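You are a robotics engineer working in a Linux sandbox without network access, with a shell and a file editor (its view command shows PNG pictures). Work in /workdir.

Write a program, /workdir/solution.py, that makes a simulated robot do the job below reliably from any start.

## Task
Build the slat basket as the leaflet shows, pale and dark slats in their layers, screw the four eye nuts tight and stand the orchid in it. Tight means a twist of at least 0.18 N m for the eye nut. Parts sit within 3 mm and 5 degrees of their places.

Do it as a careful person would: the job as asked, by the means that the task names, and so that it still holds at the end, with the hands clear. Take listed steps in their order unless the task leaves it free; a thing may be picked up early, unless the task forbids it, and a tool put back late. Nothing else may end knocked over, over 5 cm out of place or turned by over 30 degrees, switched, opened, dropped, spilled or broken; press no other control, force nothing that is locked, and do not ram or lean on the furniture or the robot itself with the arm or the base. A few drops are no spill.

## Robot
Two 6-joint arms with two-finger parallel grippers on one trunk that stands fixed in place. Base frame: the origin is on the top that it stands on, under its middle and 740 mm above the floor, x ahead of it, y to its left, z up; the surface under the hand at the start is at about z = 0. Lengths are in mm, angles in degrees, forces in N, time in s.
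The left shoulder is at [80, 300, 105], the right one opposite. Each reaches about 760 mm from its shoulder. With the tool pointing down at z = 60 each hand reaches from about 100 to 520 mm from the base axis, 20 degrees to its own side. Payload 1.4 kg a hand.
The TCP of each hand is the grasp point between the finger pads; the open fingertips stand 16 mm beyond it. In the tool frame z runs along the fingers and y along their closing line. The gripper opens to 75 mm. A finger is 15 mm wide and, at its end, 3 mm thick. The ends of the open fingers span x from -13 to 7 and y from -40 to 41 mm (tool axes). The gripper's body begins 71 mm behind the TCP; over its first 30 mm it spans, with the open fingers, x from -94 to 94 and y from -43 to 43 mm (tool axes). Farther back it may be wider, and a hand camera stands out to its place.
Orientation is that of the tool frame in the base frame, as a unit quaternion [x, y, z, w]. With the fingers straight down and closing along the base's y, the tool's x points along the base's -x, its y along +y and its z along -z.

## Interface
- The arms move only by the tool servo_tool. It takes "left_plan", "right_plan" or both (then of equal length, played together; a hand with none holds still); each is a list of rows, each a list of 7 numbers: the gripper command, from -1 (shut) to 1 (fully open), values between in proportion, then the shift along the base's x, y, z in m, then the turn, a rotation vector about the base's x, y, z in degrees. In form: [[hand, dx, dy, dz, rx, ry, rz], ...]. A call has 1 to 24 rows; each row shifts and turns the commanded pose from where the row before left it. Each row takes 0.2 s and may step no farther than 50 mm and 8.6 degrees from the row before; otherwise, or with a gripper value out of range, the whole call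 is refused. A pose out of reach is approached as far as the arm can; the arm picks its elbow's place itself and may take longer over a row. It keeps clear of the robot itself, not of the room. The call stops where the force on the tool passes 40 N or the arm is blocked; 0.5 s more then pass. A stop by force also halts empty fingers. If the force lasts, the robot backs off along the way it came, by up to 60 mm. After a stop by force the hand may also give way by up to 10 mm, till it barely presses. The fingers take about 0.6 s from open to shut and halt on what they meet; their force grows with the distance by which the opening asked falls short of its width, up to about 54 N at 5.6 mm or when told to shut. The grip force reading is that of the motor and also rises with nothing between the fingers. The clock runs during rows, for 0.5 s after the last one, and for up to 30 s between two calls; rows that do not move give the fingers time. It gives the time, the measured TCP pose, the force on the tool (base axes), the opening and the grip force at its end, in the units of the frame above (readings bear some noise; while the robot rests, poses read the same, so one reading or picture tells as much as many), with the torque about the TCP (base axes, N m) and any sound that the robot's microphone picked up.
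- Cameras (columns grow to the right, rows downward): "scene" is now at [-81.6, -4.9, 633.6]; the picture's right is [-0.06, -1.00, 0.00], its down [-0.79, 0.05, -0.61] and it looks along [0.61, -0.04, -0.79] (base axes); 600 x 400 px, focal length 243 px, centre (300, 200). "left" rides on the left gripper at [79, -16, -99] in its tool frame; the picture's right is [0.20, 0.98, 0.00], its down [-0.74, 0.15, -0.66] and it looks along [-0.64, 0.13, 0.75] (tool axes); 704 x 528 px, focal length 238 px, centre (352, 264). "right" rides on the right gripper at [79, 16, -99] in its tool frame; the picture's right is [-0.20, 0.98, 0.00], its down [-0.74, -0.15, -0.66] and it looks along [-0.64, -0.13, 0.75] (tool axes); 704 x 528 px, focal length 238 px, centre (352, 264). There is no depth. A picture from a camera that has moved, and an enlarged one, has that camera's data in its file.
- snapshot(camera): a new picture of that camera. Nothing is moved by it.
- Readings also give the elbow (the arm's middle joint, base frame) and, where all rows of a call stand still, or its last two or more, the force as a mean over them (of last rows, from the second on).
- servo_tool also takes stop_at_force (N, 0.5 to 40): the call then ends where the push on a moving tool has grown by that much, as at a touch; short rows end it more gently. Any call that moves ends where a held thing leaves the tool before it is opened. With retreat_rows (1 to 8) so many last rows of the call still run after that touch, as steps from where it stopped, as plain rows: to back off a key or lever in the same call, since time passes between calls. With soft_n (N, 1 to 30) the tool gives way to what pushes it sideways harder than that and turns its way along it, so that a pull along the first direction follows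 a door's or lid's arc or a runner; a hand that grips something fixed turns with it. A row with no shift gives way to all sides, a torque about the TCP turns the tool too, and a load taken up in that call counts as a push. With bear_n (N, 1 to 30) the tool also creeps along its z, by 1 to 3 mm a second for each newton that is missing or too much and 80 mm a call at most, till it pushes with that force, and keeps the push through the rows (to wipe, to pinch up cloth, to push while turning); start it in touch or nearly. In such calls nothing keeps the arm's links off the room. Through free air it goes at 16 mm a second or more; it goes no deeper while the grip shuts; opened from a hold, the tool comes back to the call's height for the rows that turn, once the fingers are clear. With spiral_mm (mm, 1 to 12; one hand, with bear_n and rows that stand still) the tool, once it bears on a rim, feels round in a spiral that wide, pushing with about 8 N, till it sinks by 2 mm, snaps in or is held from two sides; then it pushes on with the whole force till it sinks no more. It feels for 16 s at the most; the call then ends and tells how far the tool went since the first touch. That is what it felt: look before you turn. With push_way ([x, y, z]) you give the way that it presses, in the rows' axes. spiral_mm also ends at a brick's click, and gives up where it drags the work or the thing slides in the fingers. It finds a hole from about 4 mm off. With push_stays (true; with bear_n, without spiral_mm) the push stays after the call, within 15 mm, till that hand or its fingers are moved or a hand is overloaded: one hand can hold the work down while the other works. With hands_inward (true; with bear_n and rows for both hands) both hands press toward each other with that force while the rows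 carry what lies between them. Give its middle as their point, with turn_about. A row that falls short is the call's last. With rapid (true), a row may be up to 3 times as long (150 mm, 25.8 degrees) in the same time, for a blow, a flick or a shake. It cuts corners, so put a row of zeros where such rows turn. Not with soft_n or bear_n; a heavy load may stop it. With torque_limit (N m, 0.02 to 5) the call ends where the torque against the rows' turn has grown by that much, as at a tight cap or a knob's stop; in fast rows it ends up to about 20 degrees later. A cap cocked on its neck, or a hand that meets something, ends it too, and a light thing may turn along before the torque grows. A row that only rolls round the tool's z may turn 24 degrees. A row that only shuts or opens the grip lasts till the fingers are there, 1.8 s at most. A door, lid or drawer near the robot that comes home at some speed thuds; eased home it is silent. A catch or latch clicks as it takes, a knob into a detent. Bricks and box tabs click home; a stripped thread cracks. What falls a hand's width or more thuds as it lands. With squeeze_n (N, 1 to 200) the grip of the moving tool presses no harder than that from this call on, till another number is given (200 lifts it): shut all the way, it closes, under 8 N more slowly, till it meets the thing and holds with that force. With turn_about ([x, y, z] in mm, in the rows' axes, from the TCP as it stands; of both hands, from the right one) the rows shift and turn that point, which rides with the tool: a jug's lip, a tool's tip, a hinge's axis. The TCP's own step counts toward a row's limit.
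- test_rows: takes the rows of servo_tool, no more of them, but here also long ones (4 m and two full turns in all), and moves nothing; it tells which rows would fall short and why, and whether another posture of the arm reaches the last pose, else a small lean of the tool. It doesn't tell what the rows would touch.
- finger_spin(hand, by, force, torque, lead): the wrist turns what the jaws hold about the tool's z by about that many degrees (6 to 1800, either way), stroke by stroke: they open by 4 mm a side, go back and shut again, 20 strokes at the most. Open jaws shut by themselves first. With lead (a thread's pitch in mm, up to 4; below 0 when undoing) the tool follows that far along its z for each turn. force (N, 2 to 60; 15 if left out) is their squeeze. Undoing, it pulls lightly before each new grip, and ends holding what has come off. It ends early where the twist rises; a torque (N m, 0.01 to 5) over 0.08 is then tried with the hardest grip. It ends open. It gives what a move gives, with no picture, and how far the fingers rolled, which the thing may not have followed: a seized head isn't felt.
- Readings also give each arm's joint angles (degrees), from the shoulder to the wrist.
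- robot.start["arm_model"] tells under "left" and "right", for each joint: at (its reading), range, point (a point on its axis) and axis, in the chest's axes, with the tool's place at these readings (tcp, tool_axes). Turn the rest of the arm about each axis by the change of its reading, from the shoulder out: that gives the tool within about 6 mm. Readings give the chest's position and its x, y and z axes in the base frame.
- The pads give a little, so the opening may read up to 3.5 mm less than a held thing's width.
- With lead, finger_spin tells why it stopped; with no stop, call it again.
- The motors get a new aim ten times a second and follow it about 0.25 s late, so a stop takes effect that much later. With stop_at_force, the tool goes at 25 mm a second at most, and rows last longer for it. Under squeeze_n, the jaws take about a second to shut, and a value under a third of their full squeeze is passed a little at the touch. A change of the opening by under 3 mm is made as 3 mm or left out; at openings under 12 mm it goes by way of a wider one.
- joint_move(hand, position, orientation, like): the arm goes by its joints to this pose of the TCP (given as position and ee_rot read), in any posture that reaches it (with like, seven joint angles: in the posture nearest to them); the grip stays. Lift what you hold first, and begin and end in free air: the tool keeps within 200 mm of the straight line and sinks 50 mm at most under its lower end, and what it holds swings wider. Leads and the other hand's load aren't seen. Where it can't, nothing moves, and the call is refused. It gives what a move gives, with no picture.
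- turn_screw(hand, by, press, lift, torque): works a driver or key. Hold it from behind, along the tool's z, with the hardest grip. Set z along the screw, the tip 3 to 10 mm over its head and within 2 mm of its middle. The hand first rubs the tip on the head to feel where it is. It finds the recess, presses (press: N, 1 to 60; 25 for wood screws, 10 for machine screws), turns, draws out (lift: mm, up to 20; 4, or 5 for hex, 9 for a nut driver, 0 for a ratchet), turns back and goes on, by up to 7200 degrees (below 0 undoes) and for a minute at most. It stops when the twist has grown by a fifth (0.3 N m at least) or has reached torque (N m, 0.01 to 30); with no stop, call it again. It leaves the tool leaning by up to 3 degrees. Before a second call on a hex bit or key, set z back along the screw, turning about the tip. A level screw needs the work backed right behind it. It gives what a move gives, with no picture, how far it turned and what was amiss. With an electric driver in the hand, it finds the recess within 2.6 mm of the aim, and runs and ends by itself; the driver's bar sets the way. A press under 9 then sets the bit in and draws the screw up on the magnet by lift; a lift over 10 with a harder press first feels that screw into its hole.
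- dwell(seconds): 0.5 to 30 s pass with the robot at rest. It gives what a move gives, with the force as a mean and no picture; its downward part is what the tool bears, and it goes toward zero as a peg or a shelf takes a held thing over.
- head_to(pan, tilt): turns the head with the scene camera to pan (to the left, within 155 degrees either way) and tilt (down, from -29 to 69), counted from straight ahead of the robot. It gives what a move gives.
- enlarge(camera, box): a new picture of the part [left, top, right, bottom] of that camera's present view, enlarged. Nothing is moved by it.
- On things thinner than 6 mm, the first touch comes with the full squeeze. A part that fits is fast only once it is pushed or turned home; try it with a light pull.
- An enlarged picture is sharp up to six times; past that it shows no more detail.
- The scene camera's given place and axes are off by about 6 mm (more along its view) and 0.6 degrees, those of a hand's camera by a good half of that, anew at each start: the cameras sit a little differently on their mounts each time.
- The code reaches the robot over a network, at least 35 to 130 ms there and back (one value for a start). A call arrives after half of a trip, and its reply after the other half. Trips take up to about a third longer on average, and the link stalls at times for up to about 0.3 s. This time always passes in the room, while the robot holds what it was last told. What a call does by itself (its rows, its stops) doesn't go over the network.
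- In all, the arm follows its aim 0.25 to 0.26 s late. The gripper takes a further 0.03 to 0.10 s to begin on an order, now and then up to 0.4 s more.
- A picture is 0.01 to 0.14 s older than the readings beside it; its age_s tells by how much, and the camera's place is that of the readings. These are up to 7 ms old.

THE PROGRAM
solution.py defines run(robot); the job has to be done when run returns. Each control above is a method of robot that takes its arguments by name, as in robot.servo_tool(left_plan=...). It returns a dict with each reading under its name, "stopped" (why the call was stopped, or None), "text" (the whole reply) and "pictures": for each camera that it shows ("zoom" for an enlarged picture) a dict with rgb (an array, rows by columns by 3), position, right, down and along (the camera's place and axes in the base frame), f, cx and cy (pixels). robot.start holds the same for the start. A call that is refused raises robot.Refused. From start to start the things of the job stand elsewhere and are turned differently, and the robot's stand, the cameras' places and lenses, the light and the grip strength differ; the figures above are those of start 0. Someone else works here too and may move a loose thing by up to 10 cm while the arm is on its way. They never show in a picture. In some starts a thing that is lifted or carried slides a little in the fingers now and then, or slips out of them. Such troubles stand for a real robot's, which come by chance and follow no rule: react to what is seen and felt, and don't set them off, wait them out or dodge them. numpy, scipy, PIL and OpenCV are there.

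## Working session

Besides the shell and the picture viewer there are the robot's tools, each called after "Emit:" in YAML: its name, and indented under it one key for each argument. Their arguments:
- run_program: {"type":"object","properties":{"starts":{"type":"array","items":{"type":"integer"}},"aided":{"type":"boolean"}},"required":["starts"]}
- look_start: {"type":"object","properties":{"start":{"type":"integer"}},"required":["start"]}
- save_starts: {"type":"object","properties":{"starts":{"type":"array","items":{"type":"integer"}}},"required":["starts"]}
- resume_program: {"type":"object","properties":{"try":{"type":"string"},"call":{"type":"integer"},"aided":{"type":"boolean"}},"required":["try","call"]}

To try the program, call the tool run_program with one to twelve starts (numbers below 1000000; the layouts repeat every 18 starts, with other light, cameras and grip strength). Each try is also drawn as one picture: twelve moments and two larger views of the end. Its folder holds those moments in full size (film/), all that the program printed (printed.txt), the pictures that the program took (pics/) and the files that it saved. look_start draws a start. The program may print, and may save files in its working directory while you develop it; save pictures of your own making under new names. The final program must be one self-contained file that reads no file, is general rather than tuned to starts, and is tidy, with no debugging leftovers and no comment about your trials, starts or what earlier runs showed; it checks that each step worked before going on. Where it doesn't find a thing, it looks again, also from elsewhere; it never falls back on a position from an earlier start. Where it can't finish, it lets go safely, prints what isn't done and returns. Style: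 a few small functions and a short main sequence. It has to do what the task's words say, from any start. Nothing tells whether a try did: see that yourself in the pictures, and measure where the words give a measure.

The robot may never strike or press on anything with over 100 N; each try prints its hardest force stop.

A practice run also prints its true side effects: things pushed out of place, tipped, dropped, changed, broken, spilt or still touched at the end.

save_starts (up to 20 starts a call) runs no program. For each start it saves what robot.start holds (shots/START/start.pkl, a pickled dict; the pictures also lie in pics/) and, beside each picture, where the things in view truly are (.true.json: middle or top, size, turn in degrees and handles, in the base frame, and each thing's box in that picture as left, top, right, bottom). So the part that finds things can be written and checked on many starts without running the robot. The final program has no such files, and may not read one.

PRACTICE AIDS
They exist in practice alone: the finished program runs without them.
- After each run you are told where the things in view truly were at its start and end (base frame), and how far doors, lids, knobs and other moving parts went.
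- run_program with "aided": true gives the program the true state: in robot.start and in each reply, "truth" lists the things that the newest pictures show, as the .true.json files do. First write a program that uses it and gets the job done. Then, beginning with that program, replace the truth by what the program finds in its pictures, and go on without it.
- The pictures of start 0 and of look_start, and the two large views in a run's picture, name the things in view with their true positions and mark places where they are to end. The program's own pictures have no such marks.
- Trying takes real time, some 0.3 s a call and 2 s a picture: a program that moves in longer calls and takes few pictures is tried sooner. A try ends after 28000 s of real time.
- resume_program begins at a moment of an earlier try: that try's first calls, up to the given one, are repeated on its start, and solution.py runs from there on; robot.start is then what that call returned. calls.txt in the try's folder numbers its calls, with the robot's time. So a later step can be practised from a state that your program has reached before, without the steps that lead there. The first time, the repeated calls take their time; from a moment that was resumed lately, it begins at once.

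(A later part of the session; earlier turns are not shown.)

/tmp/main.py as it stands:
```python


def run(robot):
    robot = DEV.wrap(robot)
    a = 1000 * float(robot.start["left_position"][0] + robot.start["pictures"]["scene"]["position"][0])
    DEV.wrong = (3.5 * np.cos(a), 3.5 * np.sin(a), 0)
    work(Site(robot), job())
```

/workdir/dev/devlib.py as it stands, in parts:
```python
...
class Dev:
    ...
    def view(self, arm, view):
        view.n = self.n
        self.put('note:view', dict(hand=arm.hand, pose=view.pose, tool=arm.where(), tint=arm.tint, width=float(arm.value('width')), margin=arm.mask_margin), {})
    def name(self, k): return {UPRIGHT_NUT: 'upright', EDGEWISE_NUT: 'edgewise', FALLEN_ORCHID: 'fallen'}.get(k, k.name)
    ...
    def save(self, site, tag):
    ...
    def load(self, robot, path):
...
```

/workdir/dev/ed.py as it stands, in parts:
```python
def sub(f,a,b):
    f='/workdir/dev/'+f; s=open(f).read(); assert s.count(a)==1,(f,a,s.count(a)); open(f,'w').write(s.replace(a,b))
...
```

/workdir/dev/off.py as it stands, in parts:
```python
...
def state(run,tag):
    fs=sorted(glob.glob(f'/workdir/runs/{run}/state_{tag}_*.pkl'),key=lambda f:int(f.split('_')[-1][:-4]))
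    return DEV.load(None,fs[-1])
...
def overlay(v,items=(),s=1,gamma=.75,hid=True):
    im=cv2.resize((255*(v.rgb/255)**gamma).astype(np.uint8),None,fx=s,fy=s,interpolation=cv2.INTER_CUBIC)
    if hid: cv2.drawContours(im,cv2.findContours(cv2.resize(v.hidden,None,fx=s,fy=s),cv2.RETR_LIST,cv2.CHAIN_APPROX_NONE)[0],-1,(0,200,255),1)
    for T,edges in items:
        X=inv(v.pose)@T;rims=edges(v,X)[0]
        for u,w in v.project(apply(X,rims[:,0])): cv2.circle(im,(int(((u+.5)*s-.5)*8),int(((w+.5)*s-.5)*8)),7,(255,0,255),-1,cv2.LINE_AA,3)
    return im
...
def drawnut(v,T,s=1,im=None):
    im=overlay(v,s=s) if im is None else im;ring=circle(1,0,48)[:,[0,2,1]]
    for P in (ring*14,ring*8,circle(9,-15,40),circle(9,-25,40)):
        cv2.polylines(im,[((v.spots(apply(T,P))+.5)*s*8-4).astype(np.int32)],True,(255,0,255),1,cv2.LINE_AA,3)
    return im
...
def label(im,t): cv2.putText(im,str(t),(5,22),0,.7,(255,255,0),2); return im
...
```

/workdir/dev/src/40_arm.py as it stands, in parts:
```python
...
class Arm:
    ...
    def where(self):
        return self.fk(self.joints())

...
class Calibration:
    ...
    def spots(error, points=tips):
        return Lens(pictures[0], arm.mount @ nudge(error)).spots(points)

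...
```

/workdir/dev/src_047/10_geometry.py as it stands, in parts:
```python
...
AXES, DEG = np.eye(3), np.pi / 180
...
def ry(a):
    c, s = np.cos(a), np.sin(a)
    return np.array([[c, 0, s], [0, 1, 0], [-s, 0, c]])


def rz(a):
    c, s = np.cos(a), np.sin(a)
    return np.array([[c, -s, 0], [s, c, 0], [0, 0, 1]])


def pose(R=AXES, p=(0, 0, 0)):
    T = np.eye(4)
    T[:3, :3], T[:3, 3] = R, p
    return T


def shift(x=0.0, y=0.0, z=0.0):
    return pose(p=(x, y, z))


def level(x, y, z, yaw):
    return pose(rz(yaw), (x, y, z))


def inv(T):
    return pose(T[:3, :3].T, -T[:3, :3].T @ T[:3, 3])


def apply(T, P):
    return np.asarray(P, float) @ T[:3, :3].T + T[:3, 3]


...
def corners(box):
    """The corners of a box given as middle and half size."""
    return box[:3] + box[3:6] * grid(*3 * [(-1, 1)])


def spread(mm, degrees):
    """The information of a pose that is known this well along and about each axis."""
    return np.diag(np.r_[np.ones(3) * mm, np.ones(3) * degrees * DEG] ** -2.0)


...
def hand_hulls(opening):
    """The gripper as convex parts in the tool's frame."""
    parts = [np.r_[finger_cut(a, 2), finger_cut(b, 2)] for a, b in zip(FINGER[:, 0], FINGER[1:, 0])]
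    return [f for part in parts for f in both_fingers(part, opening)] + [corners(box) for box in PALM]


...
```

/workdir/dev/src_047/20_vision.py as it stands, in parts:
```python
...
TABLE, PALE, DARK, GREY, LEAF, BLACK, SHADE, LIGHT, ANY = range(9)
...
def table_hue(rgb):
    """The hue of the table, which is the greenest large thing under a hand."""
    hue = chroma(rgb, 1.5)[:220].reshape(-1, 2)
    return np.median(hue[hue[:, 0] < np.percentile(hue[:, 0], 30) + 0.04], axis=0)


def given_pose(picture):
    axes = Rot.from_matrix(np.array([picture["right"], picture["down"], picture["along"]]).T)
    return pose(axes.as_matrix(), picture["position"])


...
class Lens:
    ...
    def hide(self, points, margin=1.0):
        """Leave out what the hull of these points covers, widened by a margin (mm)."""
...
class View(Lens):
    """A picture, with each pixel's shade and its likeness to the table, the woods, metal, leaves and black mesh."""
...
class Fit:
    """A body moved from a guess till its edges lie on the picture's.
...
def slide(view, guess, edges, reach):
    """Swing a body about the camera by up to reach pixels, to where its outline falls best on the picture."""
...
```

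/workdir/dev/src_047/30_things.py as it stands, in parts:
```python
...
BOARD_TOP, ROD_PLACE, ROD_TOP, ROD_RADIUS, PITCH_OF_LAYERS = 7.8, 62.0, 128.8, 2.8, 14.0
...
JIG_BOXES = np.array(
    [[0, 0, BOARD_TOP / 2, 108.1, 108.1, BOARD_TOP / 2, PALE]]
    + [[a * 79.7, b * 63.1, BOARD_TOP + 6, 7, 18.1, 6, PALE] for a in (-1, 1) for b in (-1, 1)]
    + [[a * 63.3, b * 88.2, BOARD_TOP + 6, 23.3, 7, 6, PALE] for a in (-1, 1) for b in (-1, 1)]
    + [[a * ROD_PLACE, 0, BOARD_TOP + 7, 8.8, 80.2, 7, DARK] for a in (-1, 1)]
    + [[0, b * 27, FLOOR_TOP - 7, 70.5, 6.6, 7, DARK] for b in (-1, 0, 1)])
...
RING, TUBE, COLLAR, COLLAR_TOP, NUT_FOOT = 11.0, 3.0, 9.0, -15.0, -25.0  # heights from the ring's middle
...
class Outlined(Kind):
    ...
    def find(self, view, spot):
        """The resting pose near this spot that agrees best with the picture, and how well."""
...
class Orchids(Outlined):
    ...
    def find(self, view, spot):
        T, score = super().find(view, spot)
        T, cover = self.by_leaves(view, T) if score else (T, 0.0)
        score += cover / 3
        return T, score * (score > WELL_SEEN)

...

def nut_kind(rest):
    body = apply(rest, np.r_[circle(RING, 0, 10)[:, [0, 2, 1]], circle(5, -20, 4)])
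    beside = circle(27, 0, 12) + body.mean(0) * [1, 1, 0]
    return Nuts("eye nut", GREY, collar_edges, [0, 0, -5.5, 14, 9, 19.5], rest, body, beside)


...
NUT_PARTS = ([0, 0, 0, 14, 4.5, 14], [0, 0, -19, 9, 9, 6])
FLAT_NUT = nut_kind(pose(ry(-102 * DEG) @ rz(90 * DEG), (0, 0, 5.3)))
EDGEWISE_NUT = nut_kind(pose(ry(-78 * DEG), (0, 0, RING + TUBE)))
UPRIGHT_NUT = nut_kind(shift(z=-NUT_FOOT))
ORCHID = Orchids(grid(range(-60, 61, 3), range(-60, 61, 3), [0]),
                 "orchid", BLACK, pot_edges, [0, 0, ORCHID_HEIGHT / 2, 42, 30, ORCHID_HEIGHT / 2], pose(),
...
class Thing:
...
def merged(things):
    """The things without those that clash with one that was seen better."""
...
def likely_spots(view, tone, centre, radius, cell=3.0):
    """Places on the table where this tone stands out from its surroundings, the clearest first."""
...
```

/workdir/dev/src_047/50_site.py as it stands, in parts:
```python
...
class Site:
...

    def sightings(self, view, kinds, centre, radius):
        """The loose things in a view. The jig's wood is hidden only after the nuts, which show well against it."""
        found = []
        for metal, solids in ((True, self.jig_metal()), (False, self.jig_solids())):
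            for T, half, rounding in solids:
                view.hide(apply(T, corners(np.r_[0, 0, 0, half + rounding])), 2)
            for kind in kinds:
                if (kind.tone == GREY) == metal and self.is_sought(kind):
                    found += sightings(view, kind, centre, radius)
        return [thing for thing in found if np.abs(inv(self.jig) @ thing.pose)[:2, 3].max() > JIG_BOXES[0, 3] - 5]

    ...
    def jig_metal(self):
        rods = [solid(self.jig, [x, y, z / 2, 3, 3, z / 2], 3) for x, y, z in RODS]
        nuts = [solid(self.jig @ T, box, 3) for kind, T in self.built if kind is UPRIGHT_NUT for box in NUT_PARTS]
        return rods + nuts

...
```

```bash
cd /workdir; python3 - <<'E'
import numpy as np
D={3012:([(441,-106),(377,-168),(380,-42),(378,-168),(378,-168),(379,-44),(379,-44),(441,-107),(317,-104),(440,-107),(317,-103),(380,-43),(377,-167),(317,-105)],(380,-102,90)),
3015:([(377,-167),(380,-43),(441,-107),(316,-103),(376,-168),(378,-167),(317,-105),(441,-107),(380,-44),(317,-105),(378,-168),(440,-107),(379,-44),(378,-44)],(379,-107,-90)),
3016:([(377,-167),(379,-43),(440,-107),(378,-168),(379,-44),(380,-43),(378,-168),(317,-105),(316,-104),(317,-103),(441,-107),(380,-42),(441,-107),(378,-167)],(380,-102,91)),
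3017:([(377,-168),(379,-42),(378,-168),(317,-103),(377,-167),(377,-168),(317,-105),(440,-107),(316,-104),(440,-106),(441,-105),(380,-42),(380,-44),(379,-44)],(379,-102,88)),
3018:([(440,-106),(379,-43),(439,-105),(316,-103),(378,-43),(376,-167),(377,-167),(379,-42),(379,-42),(315,-104),(377,-167),(377,-167),(440,-107),(316,-104)],(378,-102,90)),
3023:([(378,-43),(376,-168),(378,-43),(315,-105),(379,-43),(379,-44),(376,-168),(439,-107),(439,-107),(316,-103),(440,-107),(376,-167),(316,-105),(376,-167)],(378,-102,91)),
3030:([(441,-106),(378,-168),(379,-44),(377,-168),(378,-168),(380,-43),(379,-42),(441,-107),(317,-104),(441,-105),(317,-104),(380,-43),(378,-168),(317,-105)],(378,-102,89)),
3031:([(379,258),(377,134),(441,195),(377,134),(377,134),(378,258),(440,195),(377,133),(316,197),(440,194),(316,197),(379,257),(317,197),(378,257)],(377,197,89)),
3033:([(377,-168),(380,-43),(440,-107),(316,-103),(376,-168),(377,-168),(317,-105),(440,-107),(440,-106),(316,-103),(380,-42),(377,-168),(380,-44),(378,-44)],(378,-110,-90)),
3034:([(377,-168),(379,-43),(377,-168),(440,-107),(380,-44),(380,-44),(377,-168),(317,-105),(379,-43),(316,-104),(316,-104),(440,-106),(439,-107),(377,-167)],(378,-103,91)),
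3035:([(377,-168),(380,-44),(378,-168),(316,-103),(376,-168),(378,-168),(317,-105),(378,-44),(317,-105),(380,-43),(441,-106),(440,-106),(440,-107),(380,-44)],(378,-102,90))}
for s,(P,(x,y,a)) in D.items():
    P=np.array(P,float); c=P.mean(0); a_=np.radians(a)
    pot=np.array([x,y])-3*np.array([np.cos(a_),np.sin(a_)])
    r=np.radians(-1); places=c+62*np.array([[np.cos(r+k*np.pi/2),np.sin(r+k*np.pi/2)] for k in range(4)])
    worst=np.linalg.norm(P[:,None]-places,axis=-1).min(1).max()
    print(s,'worst slat %.1f'%worst,'pot off',(pot-c).round(1),'%.1f'%np.linalg.norm(pot-c),'yaw off',(a-89+90)%180-90)
E
python3 - <<'E'
import glob,os
from PIL import Image,ImageDraw
S=[3012,3015,3016,3017,3018,3023,3030,3031,3033,3034,3035]
W=Image.new('RGB',(4*440,3*330))
for k,s in enumerate(S):
    f=sorted(glob.glob(f'/workdir/runs/049_start{s}/pics/*.png'),key=lambda f:int(os.path.basename(f).split('_')[0]))[-1]
    t=Image.open(f).convert('RGB').resize((440,330),Image.LANCZOS); ImageDraw.Draw(t).text((3,3),str(s),fill=(255,255,0)); W.paste(t,(k%4*440,k//4*330))
W.save('/tmp/ends.png')
E
cat dev/go.py; cat dev/inject.py | head -60; cat dev/mk.py
```

```text
3012 worst slat 1.5 pot off [1.4 0.4] 1.4 yaw off 1
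3015 worst slat 1.6 pot off [0.6 1.6] 1.7 yaw off 1
3016 worst slat 1.4 pot off [1.4 0.4] 1.5 yaw off 2
3017 worst slat 1.4 pot off [0.5 0.2] 0.5 yaw off -1
3018 worst slat 1.2 pot off [ 0.3 -0.2] 0.4 yaw off 1
3023 worst slat 1.6 pot off [0.7 0.5] 0.9 yaw off 2
3030 worst slat 1.6 pot off [-0.8  0.4] 0.9 yaw off 0
3031 worst slat 1.3 pot off [-1.1 -1.7] 2.0 yaw off 0
3033 worst slat 1.6 pot off [-0.1 -1.6] 1.6 yaw off 1
3034 worst slat 1.2 pot off [-0.1 -0.4] 0.4 yaw off 2
3035 worst slat 1.6 pot off [-0.4  0.6] 0.8 yaw off 1
"""go.py STATE CALL < body : dev build that resumes from a saved state"""
import sys,glob,textwrap,mk,os
st=glob.glob(sys.argv[1]);assert len(st)==1,st;st=os.path.abspath(st[0]);n=int(sys.argv[2]) if len(sys.argv)>2 else int(st.split('_')[-1][:-4])
s=mk.source()+open(mk.here+'/devlib.py').read()+f'''
def run(robot):
    robot = DEV.wrap(robot); DEV.n = {n}; site = DEV.load(robot, {st!r}); L, R = site.arms
    try:
{textwrap.indent(sys.stdin.read(),8*' ')}
    except Exception:
        say(traceback.format_exc()); print(traceback.format_exc()[-400:])
'''
compile(s,'solution.py','exec');open('/workdir/solution.py','w').write(s);print('resume at',n)

# practice only: open the jaws for a moment during chosen carries, to practise the recovery
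class Inject:
    due = None; arm = None; count = {}
    def plan(self, robot):
        self.rng = np.random.default_rng(int(abs(np.sum(robot.start['pictures']['scene']['rgb'].astype(np.int64)))) % 100000)
        self.chosen = {'slat': set(self.rng.choice(14, SLAT_DROPS, replace=False).tolist()), 'nut': set(self.rng.choice(8, NUT_DROPS, replace=False).tolist()),
                       'orchid': {0} if self.rng.uniform() < ORCHID_DROPS else set()}
        say('INJECT plan', self.chosen)
SLAT_DROPS, NUT_DROPS, ORCHID_DROPS = 1, 2, 0.8
INJ = Inject()
_pick_up = pick_up
def pick_up(site, move):
    ok = _pick_up(site, move); INJ.due = None
    if ok:
        k = move.source.kind.name.split()[-1]; INJ.count[k] = INJ.count.get(k, -1) + 1
        if INJ.count[k] in INJ.chosen[k]:
            INJ.due, INJ.arm = INJ.rng.uniform(0.3, 7.0), move.arm
    return ok
def servo_tool(**kw):
    call = Dev.__getattr__(DEV, 'servo_tool'); arm = INJ.arm
    if INJ.due is None or not arm.held or arm.hand + '_plan' not in kw: return call(**kw)
    key = arm.hand + '_plan'; rows = kw[key]; n = int(INJ.due / 0.2); INJ.due -= 0.2 * len(rows)
    if n >= len(rows): return call(**kw)
    INJ.due = None
    g = 2 * (arm.held_width + 12) / 75 - 1
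    call(**{key: rows[:n] + [[g] + r[1:] for r in rows[n:n + 2]] + [[g, 0, 0, 0, 0, 0, 0]] * (2 if n < 21 else 0)})
    r = dict(call(**{key: [[-1, 0, 0, 0, 0, 0, 0]] * 5})); r['stopped'] = 'injected drop'
    say('INJECT drop', DEV.name(arm.held[0]), r[arm.hand + '_position'], r[arm.hand + '_width'], r.get('sound'))
    return r
DEV.servo_tool = servo_tool
def run(robot):
    wrapped = DEV.wrap(robot); INJ.plan(robot)
    work(Site(wrapped), job())
"""mk.py [main.py | --final | --lib]: build solution.py"""
import sys,glob,re,os
here=os.path.dirname(os.path.abspath(__file__))
def source(with_main=True):
    return ''.join(open(f).read() for f in sorted(glob.glob(here+'/src/*.py')) if with_main or 'main' not in f)
def lib(): return source(False)+open(here+'/devlib.py').read()
if __name__=='__main__':
    a=sys.argv[1] if len(sys.argv)>1 else ''
    if a=='--final': s=''.join(l for l in source().splitlines(True) if not l.rstrip().endswith('#DBG'))
    else: s=source()+open(here+'/devlib.py').read()+(open(a).read() if a else '')
    compile(s,'solution.py','exec');open('/workdir/solution.py','w').write(s);print(len(s.splitlines()),'lines')
```

View /tmp/ends.png

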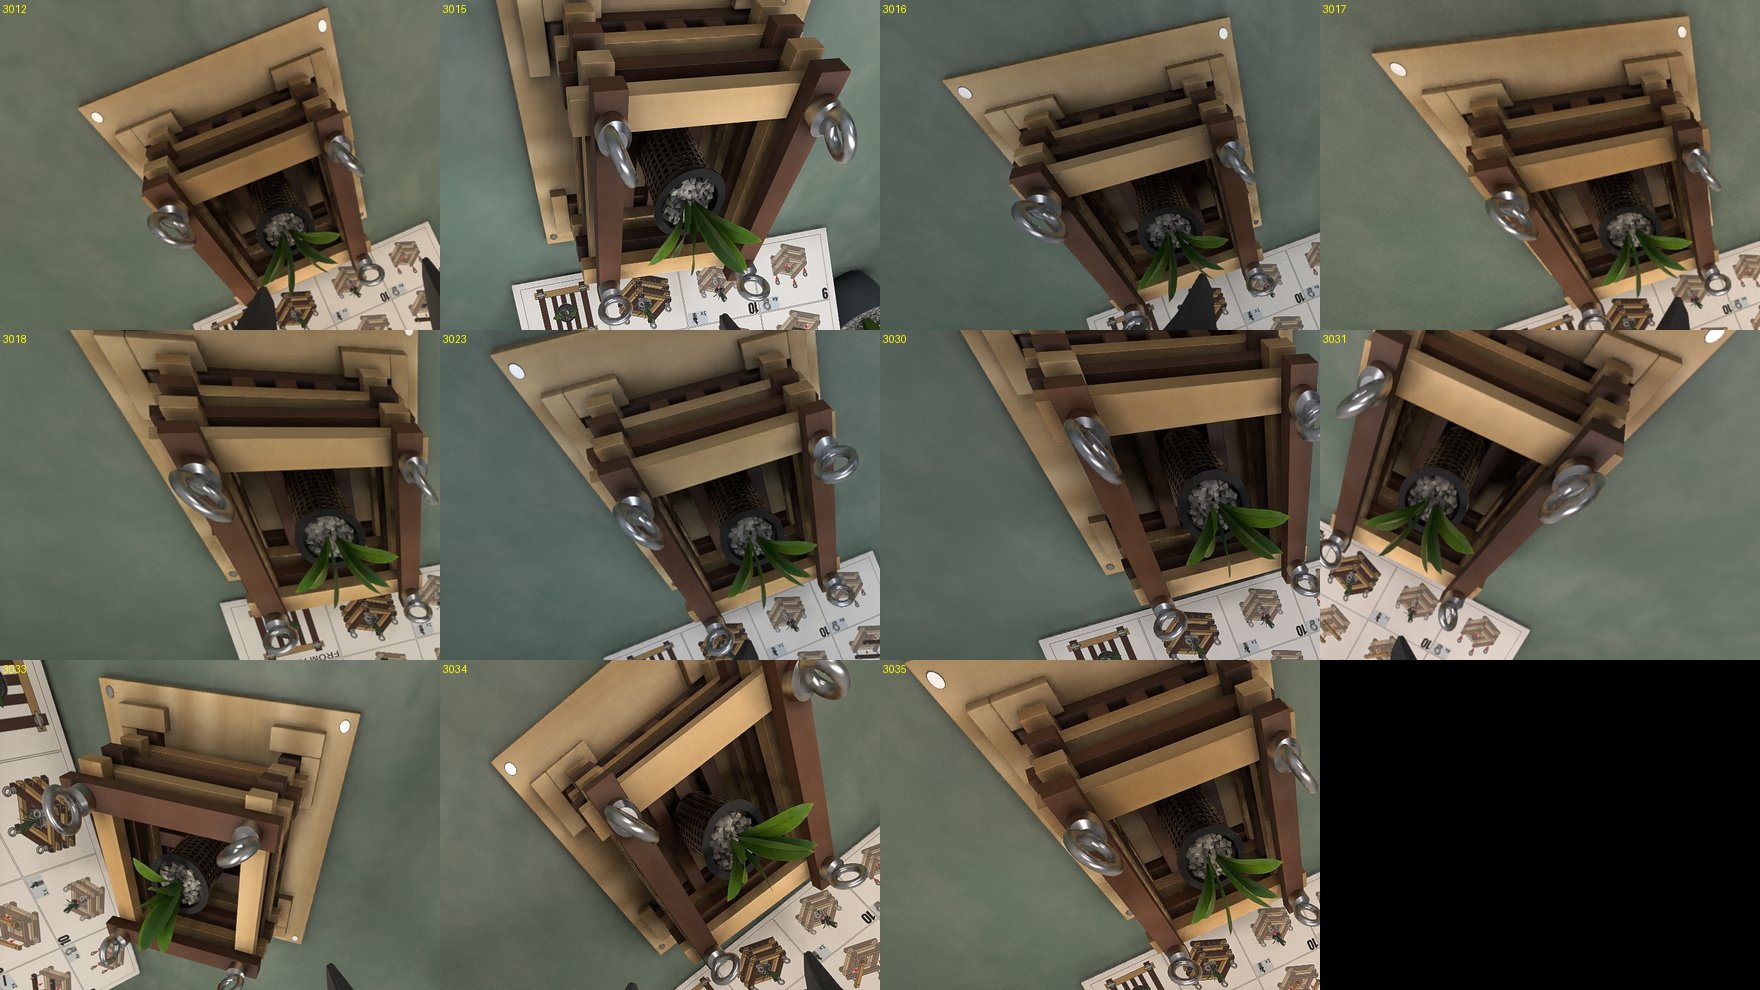

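```bash
cd /workdir/dev; sed -n 1,135p src/20_vision.py
```

```text
# ---------------------------------------------------------------- pictures

TABLE, PALE, DARK, GREY, LEAF, BLACK, SHADE, LIGHT, ANY = range(9)
HUES = np.array([[0.0, 0.0], [0.29, 0.22], [0.45, 0.15], [0.11, -0.12], [-0.2, 0.6]], np.float32)


def chroma(rgb, blur=0.8):
    light = np.log(cv2.GaussianBlur(rgb.astype(np.float32), (0, 0), blur) + 4)
    return light[..., :2] - light[..., 1:]


def table_hue(rgb):
    """The hue of the table, which is the greenest large thing under a hand."""
    hue = chroma(rgb, 1.5)[:220].reshape(-1, 2)
    return np.median(hue[hue[:, 0] < np.percentile(hue[:, 0], 30) + 0.04], axis=0)


def given_pose(picture):
    axes = Rot.from_matrix(np.array([picture["right"], picture["down"], picture["along"]]).T)
    return pose(axes.as_matrix(), picture["position"])


def pixels(image, uv):
    flat = uv.reshape(-1, uv.shape[-2], 2).astype(np.float32)
    out = cv2.remap(image, flat[..., 0], flat[..., 1], cv2.INTER_LINEAR, borderMode=cv2.BORDER_REPLICATE)
    return out.reshape(uv.shape[:-1] + image.shape[2:])


class Lens:
    """A camera at its pose, and the parts of its picture that are hidden."""

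    def __init__(self, picture, camera):
        self.f, self.centre = picture["f"], np.array([picture["cx"], picture["cy"]]) - 0.5
        self.pose, self.hidden = camera, np.zeros(picture["rgb"].shape[:2], np.uint8)

    def project(self, P):
        return self.f * P[..., :2] / np.maximum(P[..., 2:], 1.0) + self.centre

    def spots(self, P):
        """Where points of the base frame lie in the picture."""
        return self.project(apply(inv(self.pose), P))

    def rays(self, uv):
        return np.concatenate([(uv - self.centre) / self.f, np.ones_like(uv[..., :1])], -1)

    def ground(self, uv, z):
        """Where the rays of these pixels come down to the height z."""
        rays = self.rays(np.asarray(uv, float)) @ self.pose[:3, :3].T
        return self.pose[:3, 3] + rays * (z - self.pose[2, 3]) / np.minimum(rays[..., 2:], -1e-3)

    def shows(self, uv, border=3):
        h, w = self.hidden.shape
        u, v = np.moveaxis(np.round(np.clip(uv, -1, 9999)).astype(int), -1, 0)
        inside = (u >= border) & (v >= border) & (u < w - border) & (v < h - border)
        return inside & (self.hidden[v.clip(0, h - 1), u.clip(0, w - 1)] == 0)

    def hide(self, points, margin=1.0):
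        """Leave out what the hull of these points covers, widened by a margin (mm)."""
        P = apply(inv(self.pose), points)
        P = P[P[:, 2] > 5]
        if len(P) > 2:
            hull = cv2.convexHull(np.clip(self.project(P), -9999, 9999).astype(np.int32))
            cv2.fillConvexPoly(self.hidden, hull, 1)
            cv2.polylines(self.hidden, [hull], True, 1, int(min(2 * margin * self.f / P[:, 2].mean(), 200)) + 3)


class View(Lens):
    """A picture, with each pixel's shade and its likeness to the table, the woods, metal, leaves and black mesh."""

    def __init__(self, picture, camera, tint):
        super().__init__(picture, camera)
        self.rgb = picture["rgb"].astype(np.float32)
        hue = chroma(self.rgb) - tint
        far = np.stack([((hue[..., 0] - a) / 0.06) ** 2 + ((hue[..., 1] - b) / 0.09) ** 2 for a, b in HUES])
        like = np.exp(-0.5 * np.minimum(far - far.min(0), 40)).astype(np.float32)
        like, light = like / like.sum(0), self.rgb.mean(-1)
        table = np.median(np.append(light[like[TABLE] > 0.7], 90))
        mesh = cv2.GaussianBlur(cv2.morphologyEx(light, cv2.MORPH_OPEN, np.ones((5, 5))), (0, 0), 0.8) / table
        red = np.clip((self.rgb[..., 0] - self.rgb[..., 1]) / table / 0.08 - 0.5, 0, 1)
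        black, shade = np.clip((0.54 - mesh) / 0.2, 0, 1) * (1 - red) * (1 - like[LEAF]), -np.log(self.rgb[..., 0] + 8)
        self.like = np.dstack([*like, black, shade]).astype(np.float32)

    def lens(self):
        """The view without its picture, which takes much room."""
        lens = Lens({"f": self.f, "cx": 0, "cy": 0, "rgb": self.rgb}, self.pose)
        lens.centre, lens.hidden = self.centre, self.hidden
        return lens

    def tone(self, tone, uv):
        return pixels(self.like[..., tone], uv)


# ---------------------------------------------------------------- outlines
# A rim is a point on a body's outline, the outline's direction there and the way out of the body.

BEVEL = 1.0


def first_hit(boxes, eye, rays):
    """For each ray, the run to the first box (rows: middle, half size, tone) and that box's tone."""
    rays = np.where(np.abs(rays) < 1e-9, 1e-9, rays)[:, None]
    a, b = (boxes[:, :3] - boxes[:, 3:6] - eye) / rays, (boxes[:, :3] + boxes[:, 3:6] - eye) / rays
    near, far = np.minimum(a, b).max(-1), np.maximum(a, b).min(-1)
    near = np.where((near < far) & (far > 0), near, np.inf)
    run = near.min(1)
    return run, np.where(np.isfinite(run), boxes[near.argmin(1), 6], TABLE).astype(int)


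def rounded(core, way, hint, radius, eye):
    """The rims where the line of sight grazes a round edge about these core points."""
    out = unit(np.cross(way, core - eye))
    out = out * np.where((out * hint).sum(-1, keepdims=True) < 0, -1, 1)
    return np.stack([core + radius * out, np.broadcast_to(way, core.shape), out], 1)


def box_rims(box, eye, step, thin):
    """A box's outline, but for the edges behind a face that is seen under a thinner angle than this."""
    middle, half = box[:3], box[3:6] - BEVEL
    beyond = {(axis, sign): sign * (eye[axis] - middle[axis]) - half[axis] for axis in range(3) for sign in (-1, 1)}
    out, far = [np.zeros((0, 3, 3))], np.linalg.norm(eye - middle)
    for (axis, i, j), si, sj in itertools.product(itertools.permutations(range(3)), (-1, 1), (-1, 1)):
        if beyond[i, si] > 0 >= beyond[j, sj] and (j != 2 or 2 * half[j] * beyond[i, si] > thin * far ** 2):
            t = np.linspace(1.5 - half[axis], half[axis] - 1.5, max(3, int(2 * half[axis] / step)))
            corner = si * AXES[i] + sj * AXES[j]
            out.append(rounded(middle + corner * half + t[:, None] * AXES[axis], AXES[axis], corner, BEVEL, eye))
    return np.concatenate(out)


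def cone_rims(foot, top, radii, eye, count):
    """The two sides of an upright cylinder or slim cone."""
    core, side = np.linspace(foot, top, count), np.cross(AXES[2], np.subtract(foot, eye))
    return np.concatenate([rounded(core, AXES[2], s * side, np.linspace(*radii, count)[:, None], eye) for s in (-1, 1)])
```

```bash
cd /workdir/dev; sed -n 135,249p src/20_vision.py; sed -n 30,60p off.py; sed -n 166,212p src/10_geometry.py
```

```text
def end_rims(radius, z, up, eye, count=36):
    """The round edge of a body's upper (up = 1) or lower (-1) end, where it is part of the outline."""
    out, core = circle(1, 0, count), circle(radius, z, count)
    keep = (((eye - core) * out).sum(1) > 0) != (up * (eye[2] - z) > 0)
    return rounded(core, np.cross(AXES[2], out), out + up * AXES[2], 0, eye)[keep]


def normals(view, X, rims):
    """Rims of a body at X (camera frame): their places, their pixels and their outward ways in the picture."""
    P = apply(X, rims[:, 0])
    uv = view.project(P)
    along, outward = (view.project(P + 0.1 * rims[:, k] @ X[:3, :3].T) - uv for k in (1, 2))
    n = unit(along[:, ::-1] * [1, -1])
    return P, uv, n * np.sign((n * outward).sum(1, keepdims=True))


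def outline(view, X, boxes, posts=(), step=4.0, first=0):
    """The visible rims of boxes (from the first on) and grey posts at X, with the tones inside and outside of them."""
    eye = inv(X)[:3, 3]
    parts = [(box_rims(box, eye, step, 4.0 / view.f), box[6]) for box in boxes[first:]]
    parts += [(cone_rims(foot, top, (radius, radius), eye, 7), GREY) for foot, top, radius in posts]
    rims = np.concatenate([r for r, _ in parts])
    inner = np.concatenate([np.full(len(r), tone, int) for r, tone in parts])
    P, uv, n = normals(view, X, rims)
    keep = (P[:, 2] > 20) & view.shows(uv) & (first_hit(boxes, eye, rims[:, 0] + 0.6 * rims[:, 2] - eye)[0] > 0.99)
    beside = [uv + (step + 0.5 * view.f / P[:, 2:]) * n for step in (0.5, 3.0)]
    outer = [first_hit(boxes, eye, view.rays(spots) @ X[:3, :3])[1] for spots in beside]
    keep &= (outer[0] == outer[1]) & (outer[0] != inner)
    return rims[keep], inner[keep], outer[0][keep]


def plain_outline(view, X, rims, tone, outer=ANY):
    P = apply(X, rims[:, 0])
    keep = (P[:, 2] > 20) & view.shows(view.project(P))
    return rims[keep], np.full(keep.sum(), tone), np.broadcast_to(outer, len(rims))[keep]


def contrast(view, uv, n, inner, outer, offsets):
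    """How well each rim's two tones meet at these offsets along its normal, from 0 to 1. A mirror has any tone."""
    def tones(steps):
        return sum(pixels(view.like, uv[:, None] + (offsets + s)[:, None] * n[:, None]) for s in steps) / len(steps)

    within, beyond, rows = tones((-1.2, -2.4)), tones((1.2, 2.4)), np.arange(len(uv))
    darker = (beyond - within)[..., SHADE] / 0.25
    if (inner == ANY).all():
        return np.maximum(np.abs(darker), np.abs((beyond - within)[..., [PALE, DARK]].sum(-1))).clip(0, 1)
    other = np.select([outer[:, None] == each for each in (ANY, SHADE, LIGHT)],
                      [1 - beyond[rows, :, inner], darker.clip(0, 1), (-darker).clip(0, 1)],
                      beyond[rows, :, np.minimum(outer, GREY)])
    return within[rows, :, inner] * other


def match(view, uv, n, inner, outer, reach):
    """The offset of the picture's edge from each rim, and a weight for it."""
    offsets, near = np.arange(-reach, reach + 0.01, 0.5), np.arange(-2.5, 2.51, 0.25)
    good = contrast(view, uv, n, inner, outer, offsets)
    rough = offsets[(good * np.exp(-0.5 * (offsets / reach) ** 2)).argmax(1)]
    line = uv[:, None] + (rough[:, None] + near)[..., None] * n[:, None]
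    change = pixels(view.rgb, line + 0.7 * n[:, None]) - pixels(view.rgb, line - 0.7 * n[:, None])
    wood_on_table = (inner < GREY) & ((outer == TABLE) | (outer == ANY) & (view.tone(TABLE, line[:, -1]) > 0.5))
    slope = np.where(wood_on_table[:, None], change[..., 1] - change[..., 0], np.linalg.norm(change, axis=-1))
    slope = np.maximum(slope - 0.55 * slope.max(1, keepdims=True), 0) + 1e-9
    offset = rough + (slope * near).sum(1) / slope.sum(1)
    return offset, good.max(1) * (good.max(1) > 0.25) * view.shows(uv + offset[:, None] * n)


class Fit:
    """A body moved from a guess till its edges lie on the picture's.

    prior is the information on the guess in the body's frame. Gives the pose, the information
    that the picture added, and the share of the rims in view that was found."""

    def __init__(self, view, guess, edges, prior, reaches=(8, 4, 2)):
        start = X = inv(view.pose) @ guess
        self.gained, self.share = np.zeros((6, 6)), 0.0
        self.count = 0  #DBG
        for reach in reaches:
            rims, inner, outer = edges(view, X)
            if len(rims) < 8:
                self.share = 0.0
                break
            _, uv, n = normals(view, X, rims)
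            offset, weight = match(view, uv, n, inner, outer, reach)
            for scale in reach * np.array([0.7, 0.4, 0.3, 0.3]):
                P = apply(X, rims[:, 0])
                miss = offset + ((uv - view.project(P)) * n).sum(1)
                g = view.f / P[:, 2:] * np.c_[n, -(n * P[:, :2]).sum(1) / P[:, 2]] @ X[:3, :3]
                J, w = np.c_[g, np.cross(rims[:, 0], g)], weight / (1 + (miss / scale) ** 2) ** 2
                self.gained = J.T @ (w[:, None] * J)
                X = X @ nudge(np.linalg.solve(self.gained + prior, J.T @ (w * miss) - prior @ twist(inv(start) @ X)))
            self.share = np.mean((weight > 0) & (np.abs(miss) < 0.75 * reach))
            self.count = len(rims)  #DBG
        self.seen, self.pose = X, view.pose @ X


def best_fit(view, guesses, edges, prior, reaches=(8, 4, 2)):
    return max((Fit(view, guess, edges, prior, reaches) for guess in guesses), key=lambda fit: fit.share)


def slide(view, guess, edges, reach):
    """Swing a body about the camera by up to reach pixels, to where its outline falls best on the picture."""
    X = inv(view.pose) @ guess
    rims, inner, outer = edges(view, X)
    if len(rims) < 8:
        return guess
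    some = slice(None, None, len(rims) // 250 + 1)
    _, uv, n = normals(view, X, rims[some])
    moves, rows = grid(*2 * [np.arange(-reach, reach + 1, 2.0)]), np.arange(len(uv))
    soft = cv2.GaussianBlur(view.like, (0, 0), 1.5)
    own = pixels(soft, (uv - 3 * n)[:, None] + moves)[rows, :, inner[some]]
    other = pixels(soft, (uv + 3 * n)[:, None] + moves)[rows, :, np.minimum(outer[some], GREY)]
    a, b = unit(view.rays(uv.mean(0) + np.array([[0, 0], moves[(own * other).sum(0).argmax()]])))
    return view.pose @ nudge(np.r_[0, 0, 0, np.cross(a, b)]) @ X
    im=cv2.resize((255*(v.rgb/255)**gamma).astype(np.uint8),None,fx=s,fy=s,interpolation=cv2.INTER_CUBIC)
    if hid: cv2.drawContours(im,cv2.findContours(cv2.resize(v.hidden,None,fx=s,fy=s),cv2.RETR_LIST,cv2.CHAIN_APPROX_NONE)[0],-1,(0,200,255),1)
    for T,edges in items:
        X=inv(v.pose)@T;rims=edges(v,X)[0]
        for u,w in v.project(apply(X,rims[:,0])): cv2.circle(im,(int(((u+.5)*s-.5)*8),int(((w+.5)*s-.5)*8)),7,(255,0,255),-1,cv2.LINE_AA,3)
    return im
def mapimg(site,s=2):
    im=np.zeros(MAP_SIZE+(3,),np.uint8);im[site.seen>0]=(130,130,130);im[site.bare>0]=(100,120,100);im[site.bare>.3*site.seen]=(70,110,80);im[site.room[0]<0]=(200,60,60);im[site.room[1]<0]=(230,130,60)
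    out=(site.walls-MAP[...,:2]@WALL_WAYS.T).min(-1)<0;im[out]=im[out]//2+np.array([0,0,100],np.uint8)
    im=cv2.resize(im,None,fx=s,fy=s,interpolation=cv2.INTER_NEAREST)
    col={'pale slat':(255,255,0),'dark slat':(255,120,0),'eye nut':(0,255,255),'orchid':(255,0,255)}
    def box(T,b,c): cv2.polylines(im,[cv2.convexHull((((apply(T,corners(b))[:,:2]-MAP_CORNER)/CELL+.5)*s)[:,::-1].astype(np.int32))],True,c,1)
    for t in site.things: box(t.pose,t.kind.box,col[t.kind.name])
    box(site.jig,JIG_BOXES[0],(255,255,255))
    return np.ascontiguousarray(im[::-1,::-1])
def compare(site,i):
    out=[]
    for t in truth(i):
        c=[x for x in site.things if x.kind.name in t['name']]
        if not c: out.append(('MISS',t['name']));continue
        x=min(c,key=lambda x:np.linalg.norm(apply(x.pose,x.kind.box[:3])[:2]-t['centre'][:2]));out.append(np.linalg.norm(apply(x.pose,x.kind.box[:3])[:2]-t['centre'][:2]).round(1).item())
    return out
def drawnut(v,T,s=1,im=None):
    im=overlay(v,s=s) if im is None else im;ring=circle(1,0,48)[:,[0,2,1]]
    for P in (ring*14,ring*8,circle(9,-15,40),circle(9,-25,40)):
        cv2.polylines(im,[((v.spots(apply(T,P))+.5)*s*8-4).astype(np.int32)],True,(255,0,255),1,cv2.LINE_AA,3)
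    return im
def state_before(run,n):
    fs=[f for f in glob.glob(f'/workdir/runs/{run}/state_*.pkl') if int(f.split('_')[-1][:-4])<=n]
    return DEV.load(None,max(fs,key=lambda f:int(f.split('_')[-1][:-4])))
def label(im,t): cv2.putText(im,str(t),(5,22),0,.7,(255,255,0),2); return im
    """What the links' weight puts on each joint, in N m."""
    places, axes, T = chain(hand, q)
    middles = np.array([places[1:3].mean(0), places[2:4].mean(0), places[3], places[4], apply(T, [-35, 0, -95])])
    borne = np.array([1.4, 1.0, 0.4, 0.4, 0.7]) * (np.arange(6)[:, None] <= [1, 2, 2, 3, 5])
    lever = borne @ middles - borne.sum(1, keepdims=True) * places
    return -9.81e-3 * (axes[:, 0] * lever[:, 1] - axes[:, 1] * lever[:, 0])


def pointing(yaw, tilt, lean=0.0):
    """The tool's axes with the fingers tilted from straight down toward this yaw (degrees)."""
    return rz(yaw * DEG) @ ry((180 - tilt) * DEG) @ rx(lean * DEG)


def finger_cut(z, count):
    """Points round the cut at z through the finger on the +y side, with shut jaws."""
    least, most, thick = (np.interp(-z, -FINGER[:, 0], FINGER[:, k]) for k in (1, 2, 3))
    return grid(np.linspace(least, most, count), (0, thick), [z])


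def both_fingers(points, opening):
    one = points + np.eye(points.shape[1])[1] * opening / 2
    return one, one * (1 - 2 * np.eye(points.shape[1])[1])


def hand_hulls(opening):
    """The gripper as convex parts in the tool's frame."""
    parts = [np.r_[finger_cut(a, 2), finger_cut(b, 2)] for a, b in zip(FINGER[:, 0], FINGER[1:, 0])]
    return [f for part in parts for f in both_fingers(part, opening)] + [corners(box) for box in PALM]


def balls(points, radius):
    return np.c_[points, np.full(len(points), radius)]


FINGER_BALLS = balls(np.concatenate([finger_cut(z, 3 + (16 - z) // 9) for z in (16, 12, 7, 1, *range(-6, -71, -8))]), 0)
PALM_BALLS = np.r_[balls(grid(np.linspace(-86, 6, 8), np.linspace(-35, 35, 6), (-79, -93)), 9),
                   balls(grid([-44], [0], (-115, -140, -165)), 36)]


def hand_balls(hand, opening):
    """The gripper, its camera and the camera's boom as balls in the tool's frame."""
    boom = np.linspace([-14, 0, -125], LENS[hand], 12)
    return np.r_[(*both_fingers(FINGER_BALLS, opening), PALM_BALLS, balls(boom, 8), balls(boom[-1:], 17))]


def link_balls(places):
    return balls(np.concatenate([np.linspace(a, b, 6) for a, b in zip(places[1:4], places[2:5])]), 48)
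```

```bash
cd /workdir/dev; cp -r src src_048; cat > /tmp/e.py <<'E'
from ed import *
f='src/30_things.py'
sub(f,'''FLAT_NUT = nut_kind(pose(ry(-102 * DEG) @ rz(90 * DEG), (0, 0, 5.3)))
EDGEWISE_NUT = nut_kind(pose(ry(-78 * DEG), (0, 0, RING + TUBE)))
UPRIGHT_NUT = nut_kind(shift(z=-NUT_FOOT))
''','''FLAT_NUT = nut_kind(on_its_face(102, 5.3))
EDGEWISE_NUT = nut_kind(pose(ry(-78 * DEG), (0, 0, RING + TUBE)))
UPRIGHT_NUT = nut_kind(shift(z=-NUT_FOOT))
NUT_ENDS = np.array([[0, 0, RING], [0, 0, NUT_FOOT + 4]])
RAISED_NUTS = [(FLAT_NUT, (True, False), nut_kind(on_its_face(87, 10.3))),  # with these ends on the jig's board
               (FLAT_NUT, (False, True), nut_kind(on_its_face(117, 8.0))),
               *((kind, (True, True), nut_kind(shift(z=BOARD_TOP) @ kind.rest)) for kind in (FLAT_NUT, EDGEWISE_NUT))]
''')
sub(f,'''def nut_kind(rest):
''','''def on_its_face(tipped, height):
    """The pose of a nut that is tipped by so many degrees, with its ring's middle at this height."""
    return pose(ry(-tipped * DEG) @ rz(90 * DEG), (0, 0, height))


def nut_kind(rest):
''')
f='src/50_site.py'
sub(f,'''    def sightings(self, view, kinds, centre, radius):
        """The loose things in a view. The jig's wood is hidden only after the nuts, which show well against it."""
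        found = []
''','''    def beyond_board(self, P):
        """How far points lie outside of the jig's board."""
        return np.abs(apply(inv(self.jig), P))[..., :2].max(-1) - JIG_BOXES[0, 3]

    def nuts_on_board(self, view, spots):
        """Nuts near these spots that have fallen partly or wholly onto the jig's board."""
        for spot, (kind, raised, model) in itertools.product(spots[self.beyond_board(spots) < 25][:8], RAISED_NUTS):
            T, score = model.find(view, spot)
            ends = self.beyond_board(apply(T, NUT_ENDS))
            if score and np.where(raised, ends, -ends).max() < 4 and ends.min() > -45:
                yield Thing(kind, T, score)

    def sightings(self, view, kinds, centre, radius):
        """The loose things in a view. The jig's wood is hidden only after the nuts, which show well against it."""
        found = []
''')
E
PYTHONPATH=. python3 /tmp/e.py; cat > /tmp/t1.py <<'E'
import sys; sys.path.insert(0,'/workdir/dev')
from off import *
d='/workdir/runs/049_start3013/pics/'
def pic(n):
    f=glob.glob(d+f'{n:03d}_*.png')[0] if n else d+'000_left.png'
    p=json.load(open(f[:-4]+'.json')); p['rgb']=np.array(Image.open(f).convert('RGB')); return p
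site=state('047_start2041','17')
site.built=site.built[:17]
tint=table_hue(pic(0)['rgb'])
JIG=level(376.5,195,0,0); site.calibration.jig=JIG
tiles=[]
for n in (917,934,939,1177,1194,1198,1228,1245,1249,1275,1293,1297,1329,1347,1351,1375):
    p=pic(n); v=View(p,given_pose(p),tint)
    T=v.pose@inv(site.arms[0].mount)
    for hull in hand_hulls(24): v.hide(apply(T,hull),5)
    g=slide(v,JIG,site.jig_edges,40); fit=Fit(v,g,site.jig_edges,spread(10,4),(12,10,8,5,3,2))
    v.pose=JIG@inv(fit.seen)
    for T_,half,r in site.jig_metal(): v.hide(apply(T_,corners(np.r_[0,0,0,half+r])),2)
    t0=time.time(); spots=likely_spots(v,GREY,JIG[:2,3],170)
    new=list(site.nuts_on_board(v,spots)); t1=time.time()-t0
    old=[t for k in (FLAT_NUT,EDGEWISE_NUT,UPRIGHT_NUT) for t in sightings(v,k,JIG[:2,3],170)]
    def s(t): 
        X=inv(JIG)@t.pose
        return f"{DEV.name(t.kind)[:4]} {X[:3,3].round(0)} ax{(-X[:3,2]).round(2)} {t.score:.2f}"
    print(n,f'{fit.share:.2f} {t1:.1f}s',len(spots),'NEW',[s(t) for t in new],'OLD',[s(t) for t in old])
    im=overlay(v,s=3)
    for t in merged(new+old)[:2]: drawnut(v,t.pose,3,im)
    u,w=(v.spots(apply(JIG,[-60,115,10]))*3).astype(int); im=np.pad(im,((200,200),(200,200),(0,0)))
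    tiles.append(label(np.ascontiguousarray(im[w+80:w+320,u+80:u+320]),n))
Image.fromarray(np.vstack([np.hstack(tiles[k:k+8]) for k in (0,8)])).save('/tmp/m.png')
E
python3 /tmp/t1.py
```

```text
917 0.68 0.3s 2 NEW ['eye  [-64. 123.   8.] ax[-0.05 -0.89  0.45] 0.63'] OLD ['eye  [-63. 123.   5.] ax[ 0.12 -0.97  0.21] 0.48']
934 0.84 0.2s 2 NEW ['eye  [-63. 124.   8.] ax[-0.11 -0.88  0.45] 0.54'] OLD []
939 0.69 0.2s 1 NEW ['eye  [-64. 125.   8.] ax[ 0.   -0.89  0.45] 0.60'] OLD ['eye  [-61. 124.   5.] ax[-0.83 -0.52  0.21] 0.48']
1177 0.69 0.2s 2 NEW ['eye  [-60. 124.   8.] ax[-0.05 -0.89  0.45] 0.65'] OLD ['eye  [-59. 125.   5.] ax[ 0.08 -0.97  0.21] 0.47']
1194 0.83 0.2s 3 NEW ['eye  [-61. 125.   8.] ax[-0.11 -0.88  0.45] 0.55'] OLD []
1198 0.68 0.2s 1 NEW ['eye  [-61. 125.   8.] ax[-0.   -0.89  0.45] 0.56'] OLD []
1228 0.70 0.4s 6 NEW ['eye  [-61. 125.   8.] ax[-0.13 -0.88  0.45] 0.67'] OLD ['eye  [-59. 125.   5.] ax[-0.01 -0.98  0.21] 0.46']
1245 0.68 0.3s 5 NEW ['eye  [-61. 124.   8.] ax[-0.19 -0.87  0.45] 0.56'] OLD []
1249 0.63 0.2s 1 NEW ['eye  [-61. 125.   8.] ax[ 0.03 -0.89  0.45] 0.56'] OLD ['eye  [-58. 125.   5.] ax[-0.72 -0.66  0.21] 0.47']
1275 0.69 0.2s 2 NEW ['eye  [-60. 124.   8.] ax[-0.11 -0.88  0.45] 0.67'] OLD ['eye  [-59. 125.   5.] ax[ 0.09 -0.97  0.21] 0.50']
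1293 0.74 0.2s 3 NEW ['eye  [-61. 125.   8.] ax[-0.1  -0.88  0.45] 0.59'] OLD []
1297 0.68 0.4s 4 NEW ['eye  [-62. 125.   8.] ax[-0.   -0.89  0.45] 0.55'] OLD []
1329 0.64 0.2s 2 NEW ['eye  [-61. 125.   8.] ax[-0.07 -0.89  0.45] 0.62'] OLD ['eye  [-59. 125.   5.] ax[ 0.07 -0.98  0.21] 0.46']
1347 0.77 0.3s 3 NEW ['eye  [-61. 125.   8.] ax[-0.09 -0.89  0.45] 0.56'] OLD []
1351 0.67 0.4s 3 NEW ['eye  [-61. 125.   8.] ax[-0.06 -0.89  0.45] 0.58'] OLD []
1375 0.71 0.3s 4 NEW ['eye  [-61. 125.   8.] ax[-0.13 -0.88  0.45] 0.63'] OLD []
```

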